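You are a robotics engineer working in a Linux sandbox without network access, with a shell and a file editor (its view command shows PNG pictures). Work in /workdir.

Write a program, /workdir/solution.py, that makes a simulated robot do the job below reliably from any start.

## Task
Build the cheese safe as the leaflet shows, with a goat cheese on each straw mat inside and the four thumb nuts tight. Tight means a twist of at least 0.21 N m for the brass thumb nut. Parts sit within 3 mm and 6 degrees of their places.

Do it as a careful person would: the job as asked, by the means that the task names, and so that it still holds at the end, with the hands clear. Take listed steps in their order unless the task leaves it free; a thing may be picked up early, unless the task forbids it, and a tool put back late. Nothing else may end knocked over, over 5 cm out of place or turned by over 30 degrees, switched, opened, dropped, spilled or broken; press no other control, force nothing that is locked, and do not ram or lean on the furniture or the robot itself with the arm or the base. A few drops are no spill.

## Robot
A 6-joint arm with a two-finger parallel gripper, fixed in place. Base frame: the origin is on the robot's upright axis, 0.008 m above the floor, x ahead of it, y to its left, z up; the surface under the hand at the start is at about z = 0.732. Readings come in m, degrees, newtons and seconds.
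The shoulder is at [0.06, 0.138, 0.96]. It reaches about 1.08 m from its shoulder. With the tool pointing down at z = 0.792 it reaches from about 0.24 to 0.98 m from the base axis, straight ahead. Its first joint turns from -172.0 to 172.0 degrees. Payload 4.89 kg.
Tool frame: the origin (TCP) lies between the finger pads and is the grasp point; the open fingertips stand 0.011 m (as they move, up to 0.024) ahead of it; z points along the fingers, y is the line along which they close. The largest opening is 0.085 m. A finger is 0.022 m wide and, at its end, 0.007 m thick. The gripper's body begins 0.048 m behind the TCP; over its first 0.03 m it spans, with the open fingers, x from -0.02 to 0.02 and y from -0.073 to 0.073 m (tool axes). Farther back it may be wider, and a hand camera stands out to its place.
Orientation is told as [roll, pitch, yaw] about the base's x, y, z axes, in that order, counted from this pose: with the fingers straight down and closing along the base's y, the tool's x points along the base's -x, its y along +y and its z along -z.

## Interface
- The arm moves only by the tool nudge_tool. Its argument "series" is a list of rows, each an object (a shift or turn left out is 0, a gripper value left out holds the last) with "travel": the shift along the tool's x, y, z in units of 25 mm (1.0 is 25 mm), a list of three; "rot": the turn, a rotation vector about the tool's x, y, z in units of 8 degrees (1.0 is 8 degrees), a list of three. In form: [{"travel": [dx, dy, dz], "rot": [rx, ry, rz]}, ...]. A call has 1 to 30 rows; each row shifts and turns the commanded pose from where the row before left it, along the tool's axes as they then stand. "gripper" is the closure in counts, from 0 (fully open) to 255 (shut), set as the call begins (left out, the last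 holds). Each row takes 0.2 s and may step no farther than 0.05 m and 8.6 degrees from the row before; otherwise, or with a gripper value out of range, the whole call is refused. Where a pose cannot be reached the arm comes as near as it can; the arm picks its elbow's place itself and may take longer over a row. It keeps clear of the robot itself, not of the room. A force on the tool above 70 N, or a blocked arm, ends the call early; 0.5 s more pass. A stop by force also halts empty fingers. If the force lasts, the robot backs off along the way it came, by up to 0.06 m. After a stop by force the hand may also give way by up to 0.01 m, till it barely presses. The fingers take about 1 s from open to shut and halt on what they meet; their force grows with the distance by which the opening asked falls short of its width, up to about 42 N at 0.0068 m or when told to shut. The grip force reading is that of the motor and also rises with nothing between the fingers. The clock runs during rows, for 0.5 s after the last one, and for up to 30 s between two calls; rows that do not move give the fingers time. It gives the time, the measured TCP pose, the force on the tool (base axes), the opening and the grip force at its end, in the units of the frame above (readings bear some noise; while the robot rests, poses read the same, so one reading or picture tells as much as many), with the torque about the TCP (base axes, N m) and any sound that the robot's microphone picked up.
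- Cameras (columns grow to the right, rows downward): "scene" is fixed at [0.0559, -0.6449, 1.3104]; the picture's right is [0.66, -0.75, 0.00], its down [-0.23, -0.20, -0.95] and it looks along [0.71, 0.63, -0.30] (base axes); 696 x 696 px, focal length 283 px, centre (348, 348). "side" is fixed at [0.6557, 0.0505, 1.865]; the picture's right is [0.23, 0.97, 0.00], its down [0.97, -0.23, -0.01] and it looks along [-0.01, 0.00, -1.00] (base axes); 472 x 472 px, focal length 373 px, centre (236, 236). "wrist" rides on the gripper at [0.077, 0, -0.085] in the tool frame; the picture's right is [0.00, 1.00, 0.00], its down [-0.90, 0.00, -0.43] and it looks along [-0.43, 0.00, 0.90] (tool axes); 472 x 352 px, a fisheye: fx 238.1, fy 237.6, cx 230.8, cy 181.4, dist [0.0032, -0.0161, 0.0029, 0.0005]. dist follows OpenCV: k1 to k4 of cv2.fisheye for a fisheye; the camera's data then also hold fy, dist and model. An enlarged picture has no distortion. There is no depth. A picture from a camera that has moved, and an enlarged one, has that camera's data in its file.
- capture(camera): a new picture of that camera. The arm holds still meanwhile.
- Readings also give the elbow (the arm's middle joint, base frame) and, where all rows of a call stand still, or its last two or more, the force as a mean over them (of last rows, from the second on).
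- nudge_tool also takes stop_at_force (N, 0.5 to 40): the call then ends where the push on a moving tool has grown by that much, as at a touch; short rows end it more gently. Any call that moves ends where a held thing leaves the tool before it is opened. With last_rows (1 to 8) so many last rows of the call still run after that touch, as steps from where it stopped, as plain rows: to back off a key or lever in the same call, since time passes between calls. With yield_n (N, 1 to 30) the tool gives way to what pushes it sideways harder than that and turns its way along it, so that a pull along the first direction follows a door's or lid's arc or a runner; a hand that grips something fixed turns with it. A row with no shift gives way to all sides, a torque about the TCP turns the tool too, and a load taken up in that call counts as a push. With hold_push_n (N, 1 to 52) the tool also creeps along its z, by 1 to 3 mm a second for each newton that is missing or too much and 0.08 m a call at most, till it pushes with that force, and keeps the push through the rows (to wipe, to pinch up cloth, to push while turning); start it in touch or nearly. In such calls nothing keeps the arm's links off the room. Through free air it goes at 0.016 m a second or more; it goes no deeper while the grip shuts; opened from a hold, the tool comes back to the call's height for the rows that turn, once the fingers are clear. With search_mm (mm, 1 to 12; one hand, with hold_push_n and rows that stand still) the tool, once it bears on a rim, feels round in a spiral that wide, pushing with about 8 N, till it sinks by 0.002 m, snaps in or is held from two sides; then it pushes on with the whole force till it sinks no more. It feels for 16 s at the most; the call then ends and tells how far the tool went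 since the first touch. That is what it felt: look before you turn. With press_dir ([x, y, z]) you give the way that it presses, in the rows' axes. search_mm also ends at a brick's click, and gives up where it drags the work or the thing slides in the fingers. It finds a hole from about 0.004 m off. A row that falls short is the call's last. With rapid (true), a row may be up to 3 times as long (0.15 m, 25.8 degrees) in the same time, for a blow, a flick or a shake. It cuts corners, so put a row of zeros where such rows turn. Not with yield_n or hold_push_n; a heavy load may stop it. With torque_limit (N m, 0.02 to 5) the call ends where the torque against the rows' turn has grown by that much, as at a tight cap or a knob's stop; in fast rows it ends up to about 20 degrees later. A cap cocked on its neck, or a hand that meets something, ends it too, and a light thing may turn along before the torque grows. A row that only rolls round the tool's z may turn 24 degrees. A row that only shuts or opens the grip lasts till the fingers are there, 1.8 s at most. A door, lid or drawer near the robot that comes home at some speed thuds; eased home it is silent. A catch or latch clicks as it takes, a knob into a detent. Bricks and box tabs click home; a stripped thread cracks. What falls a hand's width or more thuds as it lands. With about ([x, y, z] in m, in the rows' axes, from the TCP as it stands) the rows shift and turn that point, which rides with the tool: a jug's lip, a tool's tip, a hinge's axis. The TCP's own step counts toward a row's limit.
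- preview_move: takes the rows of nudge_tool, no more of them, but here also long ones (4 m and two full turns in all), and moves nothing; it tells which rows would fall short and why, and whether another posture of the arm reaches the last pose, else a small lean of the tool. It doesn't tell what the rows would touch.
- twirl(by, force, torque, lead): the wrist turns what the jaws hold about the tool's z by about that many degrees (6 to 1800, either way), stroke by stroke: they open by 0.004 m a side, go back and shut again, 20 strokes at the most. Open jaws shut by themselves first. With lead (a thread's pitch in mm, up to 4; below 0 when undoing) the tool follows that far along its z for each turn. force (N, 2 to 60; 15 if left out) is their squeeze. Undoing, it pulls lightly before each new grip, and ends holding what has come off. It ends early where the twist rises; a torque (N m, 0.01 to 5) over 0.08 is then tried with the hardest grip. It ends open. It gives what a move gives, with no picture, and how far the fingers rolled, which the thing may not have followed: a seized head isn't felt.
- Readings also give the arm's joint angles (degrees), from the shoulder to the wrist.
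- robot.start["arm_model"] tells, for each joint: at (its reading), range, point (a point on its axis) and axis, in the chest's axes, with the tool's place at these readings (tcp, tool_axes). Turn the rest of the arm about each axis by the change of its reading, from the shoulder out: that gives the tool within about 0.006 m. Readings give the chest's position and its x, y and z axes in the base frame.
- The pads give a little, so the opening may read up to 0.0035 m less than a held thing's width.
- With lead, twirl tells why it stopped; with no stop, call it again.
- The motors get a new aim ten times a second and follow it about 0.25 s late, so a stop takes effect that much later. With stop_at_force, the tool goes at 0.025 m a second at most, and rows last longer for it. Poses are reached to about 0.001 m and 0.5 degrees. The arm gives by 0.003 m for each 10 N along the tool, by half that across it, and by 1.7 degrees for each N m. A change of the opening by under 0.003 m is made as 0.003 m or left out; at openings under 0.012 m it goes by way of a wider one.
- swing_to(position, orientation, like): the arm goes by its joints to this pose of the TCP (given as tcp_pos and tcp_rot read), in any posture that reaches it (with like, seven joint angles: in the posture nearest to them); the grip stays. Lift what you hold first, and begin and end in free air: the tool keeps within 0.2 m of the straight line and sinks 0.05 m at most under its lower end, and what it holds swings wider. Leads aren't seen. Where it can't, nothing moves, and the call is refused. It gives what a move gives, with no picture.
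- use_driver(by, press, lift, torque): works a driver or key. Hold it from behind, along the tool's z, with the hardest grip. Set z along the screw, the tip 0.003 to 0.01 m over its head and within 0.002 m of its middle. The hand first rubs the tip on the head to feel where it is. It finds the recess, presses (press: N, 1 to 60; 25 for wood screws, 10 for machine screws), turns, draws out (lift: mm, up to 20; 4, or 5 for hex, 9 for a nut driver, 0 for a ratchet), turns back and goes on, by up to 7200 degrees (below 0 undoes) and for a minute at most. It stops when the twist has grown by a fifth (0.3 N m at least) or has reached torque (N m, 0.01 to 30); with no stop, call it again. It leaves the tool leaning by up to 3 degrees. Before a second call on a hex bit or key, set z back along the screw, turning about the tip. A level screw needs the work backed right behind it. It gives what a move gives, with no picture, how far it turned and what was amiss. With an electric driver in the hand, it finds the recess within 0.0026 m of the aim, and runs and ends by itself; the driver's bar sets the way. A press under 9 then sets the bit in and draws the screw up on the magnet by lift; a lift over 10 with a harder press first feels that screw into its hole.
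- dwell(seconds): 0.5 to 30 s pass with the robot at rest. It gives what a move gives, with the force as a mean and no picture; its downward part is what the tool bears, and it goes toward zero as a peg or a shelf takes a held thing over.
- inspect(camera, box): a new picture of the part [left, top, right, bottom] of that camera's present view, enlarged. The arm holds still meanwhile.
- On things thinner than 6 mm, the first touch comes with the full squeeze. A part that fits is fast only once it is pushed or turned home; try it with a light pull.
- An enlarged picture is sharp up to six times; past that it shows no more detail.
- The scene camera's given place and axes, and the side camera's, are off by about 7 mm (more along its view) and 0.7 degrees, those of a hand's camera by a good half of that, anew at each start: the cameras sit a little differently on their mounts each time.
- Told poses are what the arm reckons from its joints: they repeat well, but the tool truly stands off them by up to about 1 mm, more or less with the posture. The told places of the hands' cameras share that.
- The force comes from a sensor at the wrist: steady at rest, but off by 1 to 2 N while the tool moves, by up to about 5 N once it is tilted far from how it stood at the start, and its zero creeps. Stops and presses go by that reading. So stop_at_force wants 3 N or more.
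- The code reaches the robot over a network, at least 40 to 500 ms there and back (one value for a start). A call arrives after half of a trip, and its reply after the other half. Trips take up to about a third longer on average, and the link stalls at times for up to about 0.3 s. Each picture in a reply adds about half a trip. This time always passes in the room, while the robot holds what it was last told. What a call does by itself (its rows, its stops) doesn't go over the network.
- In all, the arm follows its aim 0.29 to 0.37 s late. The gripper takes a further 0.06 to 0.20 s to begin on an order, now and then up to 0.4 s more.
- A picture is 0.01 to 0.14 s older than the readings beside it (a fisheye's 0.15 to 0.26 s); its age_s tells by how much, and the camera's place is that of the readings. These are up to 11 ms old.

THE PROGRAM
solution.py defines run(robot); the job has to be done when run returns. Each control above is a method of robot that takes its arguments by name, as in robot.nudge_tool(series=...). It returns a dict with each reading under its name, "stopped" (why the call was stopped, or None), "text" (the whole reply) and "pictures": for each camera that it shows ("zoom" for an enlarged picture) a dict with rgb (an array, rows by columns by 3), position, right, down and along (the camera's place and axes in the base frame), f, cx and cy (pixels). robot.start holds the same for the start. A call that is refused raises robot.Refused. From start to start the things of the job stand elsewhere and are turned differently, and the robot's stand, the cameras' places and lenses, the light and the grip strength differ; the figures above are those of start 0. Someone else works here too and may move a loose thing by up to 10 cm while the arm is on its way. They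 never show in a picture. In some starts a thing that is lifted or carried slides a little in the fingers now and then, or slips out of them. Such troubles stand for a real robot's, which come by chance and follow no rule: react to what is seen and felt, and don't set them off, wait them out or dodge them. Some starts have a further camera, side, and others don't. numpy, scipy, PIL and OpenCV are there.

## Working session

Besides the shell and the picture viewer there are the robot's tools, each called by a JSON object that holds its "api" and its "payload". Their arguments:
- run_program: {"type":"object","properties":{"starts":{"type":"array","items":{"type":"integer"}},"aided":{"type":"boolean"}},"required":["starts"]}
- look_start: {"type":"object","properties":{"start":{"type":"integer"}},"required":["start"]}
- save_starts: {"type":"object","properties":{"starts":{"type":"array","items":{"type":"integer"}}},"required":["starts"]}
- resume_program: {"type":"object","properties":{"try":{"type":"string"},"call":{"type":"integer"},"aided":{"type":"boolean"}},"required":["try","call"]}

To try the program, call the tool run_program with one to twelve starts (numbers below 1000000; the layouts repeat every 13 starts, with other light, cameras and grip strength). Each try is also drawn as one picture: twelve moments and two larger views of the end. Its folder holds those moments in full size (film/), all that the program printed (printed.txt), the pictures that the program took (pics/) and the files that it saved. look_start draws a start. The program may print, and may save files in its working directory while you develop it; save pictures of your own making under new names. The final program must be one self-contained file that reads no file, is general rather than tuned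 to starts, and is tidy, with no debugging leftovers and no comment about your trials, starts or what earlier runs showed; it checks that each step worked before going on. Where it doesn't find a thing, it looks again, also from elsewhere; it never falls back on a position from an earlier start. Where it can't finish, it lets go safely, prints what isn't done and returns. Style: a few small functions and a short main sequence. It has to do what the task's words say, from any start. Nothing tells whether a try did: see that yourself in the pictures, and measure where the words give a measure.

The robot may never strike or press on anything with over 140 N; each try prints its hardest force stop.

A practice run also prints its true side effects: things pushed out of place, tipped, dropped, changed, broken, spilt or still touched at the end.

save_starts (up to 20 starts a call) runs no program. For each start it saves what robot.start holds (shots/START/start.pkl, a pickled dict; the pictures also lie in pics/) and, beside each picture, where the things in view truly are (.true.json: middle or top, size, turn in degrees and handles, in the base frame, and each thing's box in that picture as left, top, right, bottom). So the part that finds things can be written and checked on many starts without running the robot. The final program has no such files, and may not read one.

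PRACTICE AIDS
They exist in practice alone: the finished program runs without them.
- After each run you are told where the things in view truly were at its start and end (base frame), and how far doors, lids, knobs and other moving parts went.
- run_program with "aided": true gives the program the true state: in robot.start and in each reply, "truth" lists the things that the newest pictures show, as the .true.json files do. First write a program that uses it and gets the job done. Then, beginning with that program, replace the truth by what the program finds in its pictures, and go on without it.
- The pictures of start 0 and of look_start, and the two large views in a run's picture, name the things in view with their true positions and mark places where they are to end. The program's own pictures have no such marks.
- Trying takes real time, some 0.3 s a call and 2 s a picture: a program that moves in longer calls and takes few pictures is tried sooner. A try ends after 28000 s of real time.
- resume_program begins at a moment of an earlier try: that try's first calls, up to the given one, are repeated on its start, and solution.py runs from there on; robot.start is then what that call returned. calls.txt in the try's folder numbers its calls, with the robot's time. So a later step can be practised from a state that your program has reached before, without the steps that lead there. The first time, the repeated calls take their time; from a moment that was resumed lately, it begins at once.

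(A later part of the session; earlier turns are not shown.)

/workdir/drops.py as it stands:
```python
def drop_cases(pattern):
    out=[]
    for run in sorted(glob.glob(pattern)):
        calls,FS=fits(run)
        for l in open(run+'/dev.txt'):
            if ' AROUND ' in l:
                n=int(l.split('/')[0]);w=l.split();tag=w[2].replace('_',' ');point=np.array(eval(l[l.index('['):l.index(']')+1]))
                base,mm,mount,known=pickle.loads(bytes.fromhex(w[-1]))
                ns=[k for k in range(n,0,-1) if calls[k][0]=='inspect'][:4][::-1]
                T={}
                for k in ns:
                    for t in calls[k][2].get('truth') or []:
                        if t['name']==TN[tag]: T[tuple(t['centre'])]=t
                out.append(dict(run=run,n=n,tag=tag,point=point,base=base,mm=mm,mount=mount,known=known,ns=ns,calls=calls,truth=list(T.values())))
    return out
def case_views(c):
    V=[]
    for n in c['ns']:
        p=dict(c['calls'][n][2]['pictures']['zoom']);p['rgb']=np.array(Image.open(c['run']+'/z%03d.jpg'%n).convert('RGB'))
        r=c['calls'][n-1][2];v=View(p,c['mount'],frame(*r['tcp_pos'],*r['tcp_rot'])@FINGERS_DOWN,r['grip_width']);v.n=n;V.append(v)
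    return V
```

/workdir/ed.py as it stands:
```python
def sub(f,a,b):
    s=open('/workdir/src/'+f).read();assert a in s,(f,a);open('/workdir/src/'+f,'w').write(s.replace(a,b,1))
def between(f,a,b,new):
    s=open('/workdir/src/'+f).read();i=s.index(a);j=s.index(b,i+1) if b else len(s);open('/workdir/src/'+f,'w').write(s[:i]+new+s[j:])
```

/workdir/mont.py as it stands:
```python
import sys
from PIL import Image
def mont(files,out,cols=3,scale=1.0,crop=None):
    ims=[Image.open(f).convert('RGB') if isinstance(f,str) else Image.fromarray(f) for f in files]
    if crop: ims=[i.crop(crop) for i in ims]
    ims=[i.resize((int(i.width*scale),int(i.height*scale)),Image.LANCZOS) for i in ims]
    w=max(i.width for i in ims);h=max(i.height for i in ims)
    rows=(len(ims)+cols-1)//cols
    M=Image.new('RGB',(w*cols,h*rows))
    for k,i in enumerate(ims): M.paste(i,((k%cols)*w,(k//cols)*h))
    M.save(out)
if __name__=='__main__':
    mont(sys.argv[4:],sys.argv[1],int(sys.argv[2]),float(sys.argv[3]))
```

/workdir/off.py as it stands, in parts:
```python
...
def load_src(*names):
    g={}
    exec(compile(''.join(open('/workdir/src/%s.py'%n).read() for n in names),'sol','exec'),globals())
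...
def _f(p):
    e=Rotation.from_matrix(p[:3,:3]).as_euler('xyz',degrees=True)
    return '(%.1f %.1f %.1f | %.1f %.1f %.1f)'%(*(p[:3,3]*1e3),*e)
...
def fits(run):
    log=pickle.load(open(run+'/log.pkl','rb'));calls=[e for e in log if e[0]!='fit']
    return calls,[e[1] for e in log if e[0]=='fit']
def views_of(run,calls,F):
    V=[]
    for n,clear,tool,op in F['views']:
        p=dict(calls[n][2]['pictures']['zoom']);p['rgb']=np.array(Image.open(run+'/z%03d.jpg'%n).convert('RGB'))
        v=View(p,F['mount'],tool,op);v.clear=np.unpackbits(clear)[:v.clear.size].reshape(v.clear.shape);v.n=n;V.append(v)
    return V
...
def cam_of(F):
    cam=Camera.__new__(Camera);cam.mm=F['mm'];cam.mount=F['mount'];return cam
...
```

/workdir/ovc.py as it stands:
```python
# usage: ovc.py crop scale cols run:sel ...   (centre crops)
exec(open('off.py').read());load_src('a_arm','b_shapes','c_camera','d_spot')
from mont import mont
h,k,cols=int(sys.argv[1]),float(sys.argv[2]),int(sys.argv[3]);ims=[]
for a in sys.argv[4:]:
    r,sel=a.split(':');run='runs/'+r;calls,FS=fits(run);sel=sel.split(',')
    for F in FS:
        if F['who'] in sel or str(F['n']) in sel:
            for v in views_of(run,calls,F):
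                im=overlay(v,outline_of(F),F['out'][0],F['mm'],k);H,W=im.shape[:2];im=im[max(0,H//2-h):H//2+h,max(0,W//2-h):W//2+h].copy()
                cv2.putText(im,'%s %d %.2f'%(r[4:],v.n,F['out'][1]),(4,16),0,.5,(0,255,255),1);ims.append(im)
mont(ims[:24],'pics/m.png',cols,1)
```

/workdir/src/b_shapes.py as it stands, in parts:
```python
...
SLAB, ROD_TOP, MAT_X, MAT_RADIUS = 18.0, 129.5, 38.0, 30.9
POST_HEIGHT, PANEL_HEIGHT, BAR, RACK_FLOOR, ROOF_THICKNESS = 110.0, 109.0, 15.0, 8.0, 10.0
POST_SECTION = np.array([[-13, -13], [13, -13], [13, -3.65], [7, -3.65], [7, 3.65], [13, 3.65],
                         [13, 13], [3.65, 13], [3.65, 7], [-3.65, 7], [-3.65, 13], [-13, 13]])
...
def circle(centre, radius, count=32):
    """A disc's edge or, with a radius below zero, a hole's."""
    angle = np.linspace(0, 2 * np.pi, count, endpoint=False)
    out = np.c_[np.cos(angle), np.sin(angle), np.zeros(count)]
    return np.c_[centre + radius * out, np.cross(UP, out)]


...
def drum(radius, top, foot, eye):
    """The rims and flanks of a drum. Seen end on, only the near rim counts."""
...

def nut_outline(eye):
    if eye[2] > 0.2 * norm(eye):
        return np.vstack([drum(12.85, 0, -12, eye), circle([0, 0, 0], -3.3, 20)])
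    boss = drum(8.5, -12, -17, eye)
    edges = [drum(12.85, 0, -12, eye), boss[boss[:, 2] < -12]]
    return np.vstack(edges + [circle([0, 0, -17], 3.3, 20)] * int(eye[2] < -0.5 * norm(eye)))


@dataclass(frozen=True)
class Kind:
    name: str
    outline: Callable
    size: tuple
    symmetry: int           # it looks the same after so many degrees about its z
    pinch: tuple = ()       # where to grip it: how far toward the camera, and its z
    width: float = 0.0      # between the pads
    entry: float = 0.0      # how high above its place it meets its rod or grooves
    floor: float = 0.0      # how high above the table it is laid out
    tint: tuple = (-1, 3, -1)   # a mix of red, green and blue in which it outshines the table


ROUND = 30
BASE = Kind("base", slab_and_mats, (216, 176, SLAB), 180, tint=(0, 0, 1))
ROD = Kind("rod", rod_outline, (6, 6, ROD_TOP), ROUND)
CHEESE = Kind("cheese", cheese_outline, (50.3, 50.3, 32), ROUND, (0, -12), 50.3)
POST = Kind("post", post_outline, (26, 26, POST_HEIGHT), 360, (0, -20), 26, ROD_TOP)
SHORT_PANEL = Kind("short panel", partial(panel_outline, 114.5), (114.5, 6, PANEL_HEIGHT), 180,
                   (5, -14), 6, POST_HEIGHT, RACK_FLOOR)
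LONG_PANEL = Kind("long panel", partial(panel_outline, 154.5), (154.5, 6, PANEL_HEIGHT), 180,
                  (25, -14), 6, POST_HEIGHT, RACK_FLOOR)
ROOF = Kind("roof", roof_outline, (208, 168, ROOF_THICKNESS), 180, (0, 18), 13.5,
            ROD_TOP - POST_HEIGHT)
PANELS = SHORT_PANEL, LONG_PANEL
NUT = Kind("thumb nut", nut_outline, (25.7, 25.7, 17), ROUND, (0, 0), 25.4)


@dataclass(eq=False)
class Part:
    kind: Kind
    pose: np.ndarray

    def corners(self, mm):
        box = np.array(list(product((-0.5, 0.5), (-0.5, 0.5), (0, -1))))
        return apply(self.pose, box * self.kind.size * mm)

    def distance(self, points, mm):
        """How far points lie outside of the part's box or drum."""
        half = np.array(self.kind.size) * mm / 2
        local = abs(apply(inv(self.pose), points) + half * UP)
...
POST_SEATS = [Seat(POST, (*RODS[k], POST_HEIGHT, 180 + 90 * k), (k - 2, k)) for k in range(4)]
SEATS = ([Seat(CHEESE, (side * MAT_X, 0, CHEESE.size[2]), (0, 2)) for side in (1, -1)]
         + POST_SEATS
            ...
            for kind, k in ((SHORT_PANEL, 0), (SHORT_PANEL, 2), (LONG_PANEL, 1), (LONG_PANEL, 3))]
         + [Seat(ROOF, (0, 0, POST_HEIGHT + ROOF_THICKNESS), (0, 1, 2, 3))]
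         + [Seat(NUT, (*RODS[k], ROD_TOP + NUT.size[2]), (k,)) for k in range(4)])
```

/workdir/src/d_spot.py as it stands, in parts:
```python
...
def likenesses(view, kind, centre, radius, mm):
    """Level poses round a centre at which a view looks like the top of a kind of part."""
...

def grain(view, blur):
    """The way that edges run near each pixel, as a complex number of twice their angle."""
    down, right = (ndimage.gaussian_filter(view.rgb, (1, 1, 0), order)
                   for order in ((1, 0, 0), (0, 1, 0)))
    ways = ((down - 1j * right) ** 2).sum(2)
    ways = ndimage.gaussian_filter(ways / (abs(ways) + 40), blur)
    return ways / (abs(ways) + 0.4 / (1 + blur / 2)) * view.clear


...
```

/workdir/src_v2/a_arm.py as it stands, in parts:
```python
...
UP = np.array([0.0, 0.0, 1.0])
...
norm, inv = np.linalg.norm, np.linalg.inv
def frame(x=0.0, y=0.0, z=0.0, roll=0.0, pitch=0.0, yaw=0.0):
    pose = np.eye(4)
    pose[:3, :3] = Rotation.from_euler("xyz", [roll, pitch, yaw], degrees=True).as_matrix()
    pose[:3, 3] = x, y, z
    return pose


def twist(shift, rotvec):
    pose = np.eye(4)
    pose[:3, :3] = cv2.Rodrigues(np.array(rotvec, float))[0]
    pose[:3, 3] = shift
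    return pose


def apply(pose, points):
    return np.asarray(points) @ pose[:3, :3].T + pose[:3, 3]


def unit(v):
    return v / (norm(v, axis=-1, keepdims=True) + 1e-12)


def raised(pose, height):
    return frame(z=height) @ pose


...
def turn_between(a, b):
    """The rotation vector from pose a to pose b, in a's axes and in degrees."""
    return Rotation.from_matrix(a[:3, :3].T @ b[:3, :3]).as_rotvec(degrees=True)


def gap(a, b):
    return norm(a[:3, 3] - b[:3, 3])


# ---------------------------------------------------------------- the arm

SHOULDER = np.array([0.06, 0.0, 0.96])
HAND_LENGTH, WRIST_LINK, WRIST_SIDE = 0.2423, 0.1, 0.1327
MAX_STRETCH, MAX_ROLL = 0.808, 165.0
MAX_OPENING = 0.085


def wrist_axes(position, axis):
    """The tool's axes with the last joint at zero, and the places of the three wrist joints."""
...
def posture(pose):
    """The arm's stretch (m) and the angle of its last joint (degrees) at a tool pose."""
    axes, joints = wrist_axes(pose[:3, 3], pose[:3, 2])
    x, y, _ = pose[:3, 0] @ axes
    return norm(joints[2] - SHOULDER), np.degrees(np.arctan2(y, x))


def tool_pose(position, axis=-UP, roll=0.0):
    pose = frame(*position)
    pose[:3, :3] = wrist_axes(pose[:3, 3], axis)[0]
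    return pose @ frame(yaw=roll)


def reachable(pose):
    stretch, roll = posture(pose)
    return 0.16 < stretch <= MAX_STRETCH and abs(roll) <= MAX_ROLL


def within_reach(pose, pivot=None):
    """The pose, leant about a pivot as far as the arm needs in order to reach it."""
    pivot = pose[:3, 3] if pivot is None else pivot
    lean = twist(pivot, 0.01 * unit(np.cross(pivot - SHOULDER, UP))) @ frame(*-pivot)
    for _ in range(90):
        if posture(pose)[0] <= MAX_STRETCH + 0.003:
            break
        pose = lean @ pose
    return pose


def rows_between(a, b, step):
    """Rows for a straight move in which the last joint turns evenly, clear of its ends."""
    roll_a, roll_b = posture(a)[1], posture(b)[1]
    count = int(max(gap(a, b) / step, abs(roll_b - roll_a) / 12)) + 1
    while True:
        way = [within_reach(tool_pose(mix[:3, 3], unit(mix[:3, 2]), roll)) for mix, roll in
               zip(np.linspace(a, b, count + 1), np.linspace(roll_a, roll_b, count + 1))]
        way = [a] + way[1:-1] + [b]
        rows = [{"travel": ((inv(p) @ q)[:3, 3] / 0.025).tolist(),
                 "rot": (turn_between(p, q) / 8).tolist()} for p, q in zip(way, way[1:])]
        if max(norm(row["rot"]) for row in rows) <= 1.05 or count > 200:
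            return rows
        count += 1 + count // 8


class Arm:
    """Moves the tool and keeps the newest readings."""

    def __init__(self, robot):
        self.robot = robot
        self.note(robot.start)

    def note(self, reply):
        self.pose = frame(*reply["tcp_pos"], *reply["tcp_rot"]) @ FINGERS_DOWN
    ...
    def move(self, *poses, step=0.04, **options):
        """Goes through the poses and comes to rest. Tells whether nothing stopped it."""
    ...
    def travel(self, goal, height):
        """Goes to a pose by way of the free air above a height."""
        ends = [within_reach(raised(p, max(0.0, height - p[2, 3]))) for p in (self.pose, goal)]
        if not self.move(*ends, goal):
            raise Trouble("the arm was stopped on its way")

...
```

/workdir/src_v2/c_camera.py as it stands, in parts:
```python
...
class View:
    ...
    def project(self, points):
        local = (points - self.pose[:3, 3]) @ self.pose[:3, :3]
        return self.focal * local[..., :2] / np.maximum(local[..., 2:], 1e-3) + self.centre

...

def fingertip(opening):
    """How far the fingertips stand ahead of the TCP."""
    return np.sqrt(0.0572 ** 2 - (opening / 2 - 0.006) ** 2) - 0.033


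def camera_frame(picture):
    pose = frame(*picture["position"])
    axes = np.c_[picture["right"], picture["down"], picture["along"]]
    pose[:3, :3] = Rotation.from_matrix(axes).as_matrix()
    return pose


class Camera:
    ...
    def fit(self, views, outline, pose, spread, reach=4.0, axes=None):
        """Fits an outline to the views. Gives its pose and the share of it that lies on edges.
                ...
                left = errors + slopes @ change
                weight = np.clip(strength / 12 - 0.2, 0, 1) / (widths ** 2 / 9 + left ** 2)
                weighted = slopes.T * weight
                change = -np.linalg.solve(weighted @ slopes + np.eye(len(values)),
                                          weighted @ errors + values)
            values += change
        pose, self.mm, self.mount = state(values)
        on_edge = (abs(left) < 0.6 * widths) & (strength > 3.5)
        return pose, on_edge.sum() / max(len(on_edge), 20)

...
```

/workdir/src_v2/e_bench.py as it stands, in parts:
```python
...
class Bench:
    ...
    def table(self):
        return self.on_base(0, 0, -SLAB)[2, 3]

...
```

```bash
cd /workdir && cat > t_r.py <<'E'
exec(open('off.py').read());load_src('a_arm','b_shapes','c_camera','d_spot');exec(open('drops.py').read())
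from mont import mont
for r in ('018_start0','018_start4','018_start5','018_start10'):
    run='runs/'+r;calls,FS=fits(run)
    for F in FS:
        if F['who']=='sight' and F['outline']=='roof_outline':
            p,q=cam_of(F).fit(views_of(run,calls,F),roof_outline,F['pose'],(4,4,4,4,4,4),2.5);print(r,_f(inv(F['pose'])@p),'%.2f'%q,np.round((Part(ROOF,p).corners(F['mm'])-Part(ROOF,F['pose']).corners(F['mm']))[::2,2]*1e3,1))
C=drop_cases('runs/019_*')
for i in (1,11,17,24,33,41,54):
    c=C[i];V=case_views(c);v=min(V,key=lambda v:norm(v.project(c['base'][:3,3])-236))
    for K in (BASE,Kind('b',slab_outline,BASE.size,180,tint=(0,0,1))):
        L=sorted(likenesses(v,K,c['base'][:3,3],0.3,c['mm']),key=lambda l:-l[1]);print(i,K.name,[(round(gap(p,c['base'])*1e3),round(float(l),2)) for p,l in L[:3]],end=' ')
    print()
E
python3 t_r.py;  grep -h ' sight \(short\|long\|post\)' runs/018_*/dev.txt | sed 's/panel //' | awk '{print $3,$4,$5,$6,$11}' | tr '\n' ';'; python3 ovc.py 150 2 4 018_start4:204,202
```

```text
018_start0 (0.4 0.6 2.3 | -0.3 2.0 -0.3) 0.95 [ 6.2  5.3 -0.7 -1.6]
018_start4 (0.1 -0.7 -0.7 | -0.4 -0.2 0.5) 0.88 [-0.4 -1.5  0.2 -0.9]
018_start5 (-0.4 -0.5 -0.8 | -0.3 0.1 0.2) 0.86 [-0.3 -1.1 -0.5 -1.4]
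018_start10 (0.2 0.3 -0.8 | 0.0 0.2 -0.0) 0.89 [-0.6 -0.5 -1.1 -1. ]
1 base [(2, 0.5)] 1 b [(3, 0.57)] 
11 base [] 11 b [] 
17 base [] 17 b [] 
24 base [(3, 0.5)] 24 b [] 
33 base [(1, 0.45)] 33 b [(4, 0.51)] 
41 base [] 41 b [] 
54 base [] 54 b [] 
post (0.27 0.40 -0.48 0.89;post (0.38 0.01 -0.45 0.97;post (-0.48 -0.31 -0.37 0.94;post (-0.39 -0.34 0.54 0.97;post (-0.59 -0.06 0.03 0.91;post (-0.41 -0.33 0.21 1.00;short (0.28 -0.56 -0.66 1.00;post (-0.66 -0.65 0.11 0.95;post (0.34 0.15 -0.39 0.99;short (-0.30 0.08 1.00 1.00;post (0.22 0.33 -1.18 0.97;post (-0.40 -0.35 -1.06 0.96;long (-0.08 -0.56 0.58 1.00;post (-0.20 -0.41 0.02 0.95;post (-0.60 -0.59 -0.54 0.91;long (0.54 0.77 -0.39 1.00;post (0.35 1.16 0.27 0.91;post (-0.44 -0.78 -0.04 0.91;post (0.25 0.76 -0.19 0.96;post (-0.05 0.22 -0.10 0.91;post (0.57 0.06 0.13 0.94;post (0.42 0.57 0.52 0.95;short (0.43 1.30 1.84 1.00;post (0.40 0.64 0.21 0.86;post (-0.35 -0.42 0.69 0.93;short (0.75 0.12 0.62 1.00;post (-0.17 -0.66 -0.24 0.93;post (0.56 -0.68 0.80 0.96;long (-0.08 0.11 1.46 1.00;post (-0.41 0.65 0.22 0.91;post (0.35 0.31 -1.08 0.95;long (-0.15 -0.19 -1.02 1.00;post (-0.31 -0.65 -0.09 0.91;post (-0.49 -0.51 -0.45 0.90;post (0.72 0.21 -0.25 0.91;post (0.67 -0.07 0.22 0.95;post (-0.50 -0.74 -0.07 0.93;post (0.61 0.55 -0.22 0.95;post (-1.01 -1.11 2.43 0.84;post (-0.16 -0.82 0.12 0.91;post (0.25 -0.32 -0.81 0.89;post (-0.12 0.16 -0.37 0.96;post (-0.66 -0.23 -0.37 0.93;post (-0.02 -0.12 -0.42 0.89;short (-1.43 0.13 0.30 1.00;post (-0.44 -0.34 -0.86 0.99;post (-0.68 -0.46 0.65 0.88;short (0.11 0.14 -0.88 1.00;post (-0.28 -0.15 -0.45 0.95;post (-0.35 -0.38 0.24 0.91;long (-0.63 0.27 -0.92 1.00;post (-0.55 -0.54 -0.53 0.97;post (-0.51 -0.12 -0.41 0.94;long (-0.32 0.02 1.41 1.00;post (0.22 0.57 2.04 0.85;post (-0.08 -0.28 0.42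 0.84;post (0.34 0.51 0.08 0.95;post (0.38 0.06 -0.76 0.89;post (0.22 0.14 -0.14 0.90;post (0.61 0.64 -0.37 0.90;short (-0.10 -0.46 1.89 1.00;post (0.59 0.45 -0.85 0.95;post (-0.31 -0.14 0.78 0.85;short (0.93 0.84 1.12 1.00;post (-0.25 -0.15 -0.08 0.93;post (-0.54 -0.66 0.23 0.91;long (0.59 -0.24 0.58 1.00;post (-0.45 -0.06 0.96 0.76;post (0.36 -0.21 -0.79 0.95;long (-0.22 -0.07 0.68 1.00;post (-0.05 -0.46 -0.44 0.95;post (0.75 -0.15 -0.39 0.94;post (0.25 0.27 -0.96 0.91;post (0.53 0.42 0.11 0.93;post (-0.66 -0.35 -0.38 0.95;post (0.46 0.89 -0.17 0.96;
```

View /workdir/runs/018_start4/z204.jpg

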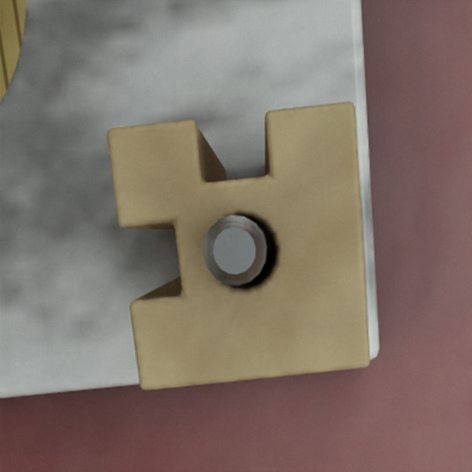

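```bash
cd /workdir && python3 - <<'E'
from ed import *
# ---- arm
sub('a_arm.py','''def gap(a, b):
    return norm(a[:3, 3] - b[:3, 3])
''','''def gap(a, b):
    return norm(a[:3, 3] - b[:3, 3])


def level_gap(a, b):
    return norm(a[:2, 3] - b[:2, 3])


def lean_of(pose):
    return np.degrees(np.arccos(min(1.0, abs(pose[2, 2]))))
''')
between('a_arm.py','def reachable','def within_reach','''def reachable(pose):
    stretch, roll = posture(pose)
    joints = wrist_axes(pose[:3, 3], pose[:3, 2])[1]
    sideways = abs(unit(joints[1] - joints[2]) @ pose[:3, 2])
    return 0.2 < stretch <= MAX_STRETCH and abs(roll) <= MAX_ROLL and sideways < 0.93


''')
between('a_arm.py','def rows_between','class Arm','''def way_between(a, b, count):
    """Poses on a straight line along which the last joint turns evenly, clear of its ends."""
    rolls = np.linspace(posture(a)[1], posture(b)[1], count + 1)
    way = [within_reach(tool_pose(mix[:3, 3], unit(mix[:3, 2]), roll))
           for mix, roll in zip(np.linspace(a, b, count + 1), rolls)]
    return [a] + way[1:-1] + [b]


def rows_between(a, b, step):
    count = int(gap(a, b) / step) + 1
    count = max(count, int(abs(posture(b)[1] - posture(a)[1]) / 12) + 1)
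    while True:
        way = way_between(a, b, count)
        rows = [{"travel": ((inv(p) @ q)[:3, 3] / 0.025).tolist(),
                 "rot": (turn_between(p, q) / 8).tolist()} for p, q in zip(way, way[1:])]
        if max(norm(row["rot"]) for row in rows) <= 1.05 or count > 200:
            return rows
        count += 1 + count // 8


def backed(tool, distance):
    """The tool drawn off along its pads, as nearly upward as may be."""
    way = unit(UP - tool[2, 1] * tool[:3, 1] - 0.2 * tool[:3, 2])
    return frame(*distance * way) @ tool


def fingertip(opening):
    """How far the fingertips stand ahead of the TCP."""
    return np.sqrt(0.0572 ** 2 - (opening / 2 - 0.006) ** 2) - 0.033


def hand_balls(opening):
    """Balls (centre, radius) that fill the fingers, knuckles, palm, body, cable box and camera."""
    tip, pad = 1000 * fingertip(opening), 500 * opening
    blocks = (((-7.5, -2.5, 2.5, 7.5), (pad + 3.5,), tip - np.arange(3.5, 40, 5), 3.7),
              ((-7, 7), (pad + 12,), (tip - 45,), 13), ((-7, 7), (33 + pad / 1.4,), (-72, -55), 14),
              ((0,), (0, 22), (-68, -90), 22), ((0,), (0,), (-120, -150, -180), 42),
              ((-45,), (8,), (-93, -112), 16), ((58, 83), (0,), (-100,), 22))
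    return np.array([(x, side * y, z, radius) for *grid, radius in blocks
                     for x, y, z in product(*grid) for side in (1, -1)]) / 1000


''')
sub('a_arm.py','''        if not self.move(*ends, goal):
''','''        if not self.move(*ends, goal) or gap(self.pose, goal) > 0.02:
''')
between('c_camera.py','def fingertip','def camera_frame','')
sub('c_camera.py','max(len(on_edge), 20)','max(len(on_edge), 20 * len(views))')
# ---- shapes
between('b_shapes.py','@dataclass(frozen','@dataclass\nclass Seat','''@dataclass(frozen=True)
class Kind:
    name: str
    outline: Callable
    size: tuple
    symmetry: int               # it looks the same after so many degrees about its z
    flip: tuple = ()            # z and yaw of the frame from which it is gripped upside down
    pinch: tuple = ()           # where to grip it: how far toward the camera, and its z
    width: float = 0.0          # between the pads
    entry: float = 0.0          # how high above its place it meets its rod or grooves
    floor: float = 0.0          # how high above the table it is laid out
    tint: tuple = (-1, 3, -1)   # a mix of red, green and blue in which it outshines the table


ROUND = 30
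BASE = Kind("base", slab_and_mats, (216, 176, SLAB), 180, tint=(0, 0, 1))
ROD = Kind("rod", rod_outline, (6, 6, ROD_TOP), ROUND)
HANDLE = Kind("roof handle", None, (80, 14, 30), 180)
SLOT = Kind("slot of the panel stand", None, (160, 50, 21), 180)
CHEESE = Kind("cheese", cheese_outline, (50.3, 50.3, 32), ROUND, (-32, 0), (0, -12), 50.3)
POST = Kind("post", post_outline, (26, 26, POST_HEIGHT), 360, (-POST_HEIGHT, 90), (0, -20), 26,
            ROD_TOP)
PANELS = SHORT_PANEL, LONG_PANEL = [
    Kind(name, partial(panel_outline, length), (length, 6, PANEL_HEIGHT), 180, (-PANEL_HEIGHT, 0),
         (length / 2 - 52, -14), 6, POST_HEIGHT, RACK_FLOOR)
    for name, length in (("short panel", 114.5), ("long panel", 154.5))]
ROOF = Kind("roof", roof_outline, (208, 168, ROOF_THICKNESS), 180, (), (0, 18), 13.5,
            ROD_TOP - POST_HEIGHT)
NUT = Kind("thumb nut", nut_outline, (25.7, 25.7, 17), ROUND, (-12, 0), (0, 0), 25.4,
           ROD_TOP - ROOF_TOP)


@dataclass(eq=False)
class Part:
    kind: Kind
    pose: np.ndarray
    astray: bool = False    # it does not stand the way that parts are laid out

    def corners(self, mm):
        box = np.array(list(product((-0.5, 0.5), (-0.5, 0.5), (0, -1))))
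        return apply(self.pose, box * self.kind.size * mm)

    def middle(self, mm):
        return self.corners(mm).mean(0)

    def top(self, mm):
        return self.corners(mm)[:, 2].max()

    def distance(self, points, mm):
        """How far points lie outside of the part's box or drum."""
        half = np.array(self.kind.size) * mm / 2
        local = abs(apply(inv(self.pose), points) + half * UP)
        if self.kind.symmetry == ROUND:
            local = np.c_[norm(local[:, :2], axis=1), 0 * local[:, 1], local[:, 2]]
        return norm(np.maximum(local - half, 0), axis=1)


''')
sub('b_shapes.py','POST_SECTION = np','ROOF_TOP = POST_HEIGHT + ROOF_THICKNESS\nPOST_SECTION = np')
sub('b_shapes.py','(0, 0, POST_HEIGHT + ROOF_THICKNESS)','(0, 0, ROOF_TOP)')
sub('b_shapes.py','ROD_TOP + NUT.size[2]','ROOF_TOP + NUT.size[2]')
sub('b_shapes.py','(side * MAT_X, 0, CHEESE.size[2])','(side * MAT_X, 0, CHEESE.size[2] + 1)')
between('b_shapes.py','def nut_outline','@dataclass(frozen','''def nut_outline(eye):
    """The head, what shows of the boss under it, and the bore where the eye looks into it."""
    boss = drum(8.5, -12, -17, eye)
    rays = eye - boss[:, :3]
    beside_head = boss[:, :2] + rays[:, :2] * (-12 - boss[:, 2:3]) / np.maximum(rays[:, 2:], 1e-6)
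    bores = [circle(z * UP, -3.3, 20) for z, way in ((0, 1), (-17, -1)) if way * unit(eye)[2] > 0.5]
    return np.vstack([drum(12.85, 0, -12, eye), boss[norm(beside_head, axis=1) > 12.85], *bores])


''')
# ---- search
between('d_spot.py','def grain(',None,'''# ---------------------------------------------------------------- finding a part that has fallen

FACE_DOWN = Rotation.create_group("O")


def grain(view, blur):
    """The way that edges run near each pixel, as a complex number of twice their angle."""
    down, right = (ndimage.gaussian_filter(view.rgb, (1, 1, 0), order)
                   for order in ((1, 0, 0), (0, 1, 0)))
    ways = ((down - 1j * right) ** 2).sum(2)
    ways = ndimage.gaussian_filter(ways / (abs(ways) + 40), blur)
    return ways / (abs(ways) + 0.4 / (1 + blur / 2)) * view.clear


def agreement(view, ways, outline, poses, mm):
    """How well an outline follows a view's grain in each of many poses that are turned alike."""
    edges = outline(apply(inv(poses[0]), view.pose[:3, 3]) / mm)
    edges = edges[np.linspace(0, len(edges) - 1, 36).astype(int)] * mm
    starts, ends = (view.project(points @ poses[:, :3, :3].swapaxes(1, 2) + poses[:, None, :3, 3])
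                    for points in (edges[:, :3], edges[:, :3] + edges[:, 3:]))
    pixels = np.rint(starts).clip(0, np.array(ways.shape[::-1]) - 1).astype(int)
    return (ways[pixels[..., 1], pixels[..., 0]] * (unit(ends - starts) @ [1, -1j]) ** 2).real.mean(1)


def resting_poses(kind, centre, mm, chance, count=300):
    """Random poses, all turned alike, in which a part might rest round a point of the table."""
    turn = Rotation.random(random_state=chance)
    if chance.random() < 0.5:
        turn = Rotation.from_euler("z", chance.uniform(0, 7)) * FACE_DOWN[chance.integers(24)]
    pose, size = twist(centre, turn.as_rotvec()), np.array(kind.size) * mm
    if pose[2, 2] < 0 and not kind.flip:
        pose = pose @ frame(roll=180)
    pose = raised(pose @ frame(z=size[2] / 2), abs(pose[2, :3]) @ size / 2.2)
    poses = np.tile(pose, (count, 1, 1))
    poses[1:, :2, 3] += chance.normal(0, 0.09, (count - 1, 2))
    poses[:, 2, 3] += chance.choice([0, 0, SLAB, SLAB + ROOF_TOP], count) * mm
    poses[:, 2, 3] += chance.exponential(size.max() / 8, count)
    return poses


def jostled(kind, pose, reach, mm, chance, count=60):
    """The pose, and random ones in which the part's edges lie about so far from there."""
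    size = np.array(kind.size) * mm
    levers = np.sqrt(size @ size - size ** 2) / 2.5
    shifts, turns = chance.normal(0, reach, (2, count, 3)) * np.linspace([0], [1], count)
    steps = np.tile(np.eye(4), (count, 1, 1))
    steps[:, :3, 3], steps[:, :3, :3] = shifts, Rotation.from_rotvec(turns / levers).as_matrix()
    return pose @ frame(z=-size[2] / 2) @ steps @ frame(z=size[2] / 2)


def fallen_parts(views, kind, centre, known, mm):
    """The likeliest places of a part that lies anyhow round a centre and is not a known one.

    Many random poses climb toward the views' edges, which are blurred less and less."""
    chance = np.random.default_rng(0)
    pixel = norm(views[0].pose[:3, 3] - centre) / views[0].focal

    def best_of(poses):
        scores = np.mean([agreement(view, ways, kind.outline, poses, mm)
                          for view, ways in zip(views, grains)], axis=0)
        middles = poses[:, :3, 3] - kind.size[2] * mm / 2 * poses[:, :3, 2]
        for part in known:
            scores[part.distance(middles, mm) < 0.004] = 0
        return scores.max(), poses[scores.argmax()]

    batches = (resting_poses(kind, centre, mm, chance) for _ in range(1500))
    for keep, share in zip(np.geomspace(300, 20, 20), np.geomspace(1.0, 0.12, 20)):
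        reach = share * 0.0006 * np.sqrt(max(kind.size))
        grains = [grain(view, reach / pixel) for view in views]
        best = sorted(map(best_of, batches), key=lambda found: -found[0])[:int(keep)]
        batches = [jostled(kind, pose, 1.3 * reach, mm, chance) for _, pose in best]
    parts = []
    for part in (Part(kind, pose, astray=True) for score, pose in best if score > 0.3):
        if all(norm(part.middle(mm) - other.middle(mm)) > 0.02 for other in parts):
            parts.append(part)
    LOG('  fallen', kind.name, ['%.2f' % score for score, _ in best[::4]], [_f(p.pose) for p in parts[:3]])
    return parts[:3]


''')
E
cat > t_s.py <<'E'
exec(open('off.py').read());load_src('a_arm','b_shapes','c_camera','d_spot');exec(open('drops.py').read())
C=drop_cases('runs/019_*');ims=[];K={k.name:k for k in(CHEESE,POST,SHORT_PANEL,LONG_PANEL,ROOF,NUT)}
def LOG(*a): global S;S=a[2][0]
def one(i):
    c=C[i];V=case_views(c);kind=K[c['tag']];mm=c['mm'];cam=cam_of(c);t0=time.time()
    known=[Part(K[n],p) for n,p in c['known'] if K[n].size[2]==kind.size[2]]
    best=fallen_parts(V,kind,c['point'],known,mm);t1=time.time()-t0;out=[]
    for part in best:
        p,q=cam.fit(V,kind.outline,part.pose,(4,4,4,4,4,4),4);m=apply(p,[0,0,-kind.size[2]*mm/2+(0.015 if kind is ROOF else 0)])
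        t=min(c['truth'],key=lambda t:norm(m-t['centre']));out.append('%.2f/%dmm/%d:%d'%(q,1e3*norm(m-t['centre']),np.degrees(np.arccos(p[2,2])),t['tilt']))
    print(i,c['tag'],'%.0fs'%t1,S,*out[:5],flush=True)
from multiprocessing import Pool
Pool(2).map(one,list(map(int,sys.argv[1:])),1)
E
OMP_NUM_THREADS=1 python3 t_s.py 6 14 22 29 36 43 10 4 12 41 55 15
```

```text
14 roof 18s 0.64 0.91/1mm/35:36 0.38/114mm/94:36 0.42/157mm/92:36
6 roof 18s 0.73 1.00/1mm/0:0
29 roof 17s 0.54 0.89/0mm/50:50 0.54/29mm/48:50 0.51/169mm/91:50
22 roof 17s 0.56 0.97/0mm/0:0 0.57/90mm/63:0 0.47/75mm/63:0
36 roof 17s 0.73 0.97/1mm/0:0
43 roof 17s 0.42 0.74/0mm/61:62 0.38/184mm/93:62
10 long panel 15s 0.54 0.88/0mm/19:20 0.57/107mm/29:20 0.58/119mm/7:20
4 thumb nut 17s 0.50 0.68/9mm/31:0 0.68/3mm/31:90
12 thumb nut 18s 0.47 0.76/9mm/47:0 0.59/11mm/118:0
41 thumb nut 17s 0.55 0.70/10mm/38:0 0.87/0mm/175:180 0.63/8mm/30:0
55 thumb nut 18s 0.50 0.68/11mm/52:0 0.57/9mm/31:0 0.79/2mm/82:90
15 post 19s 0.56 0.82/0mm/89:90
```

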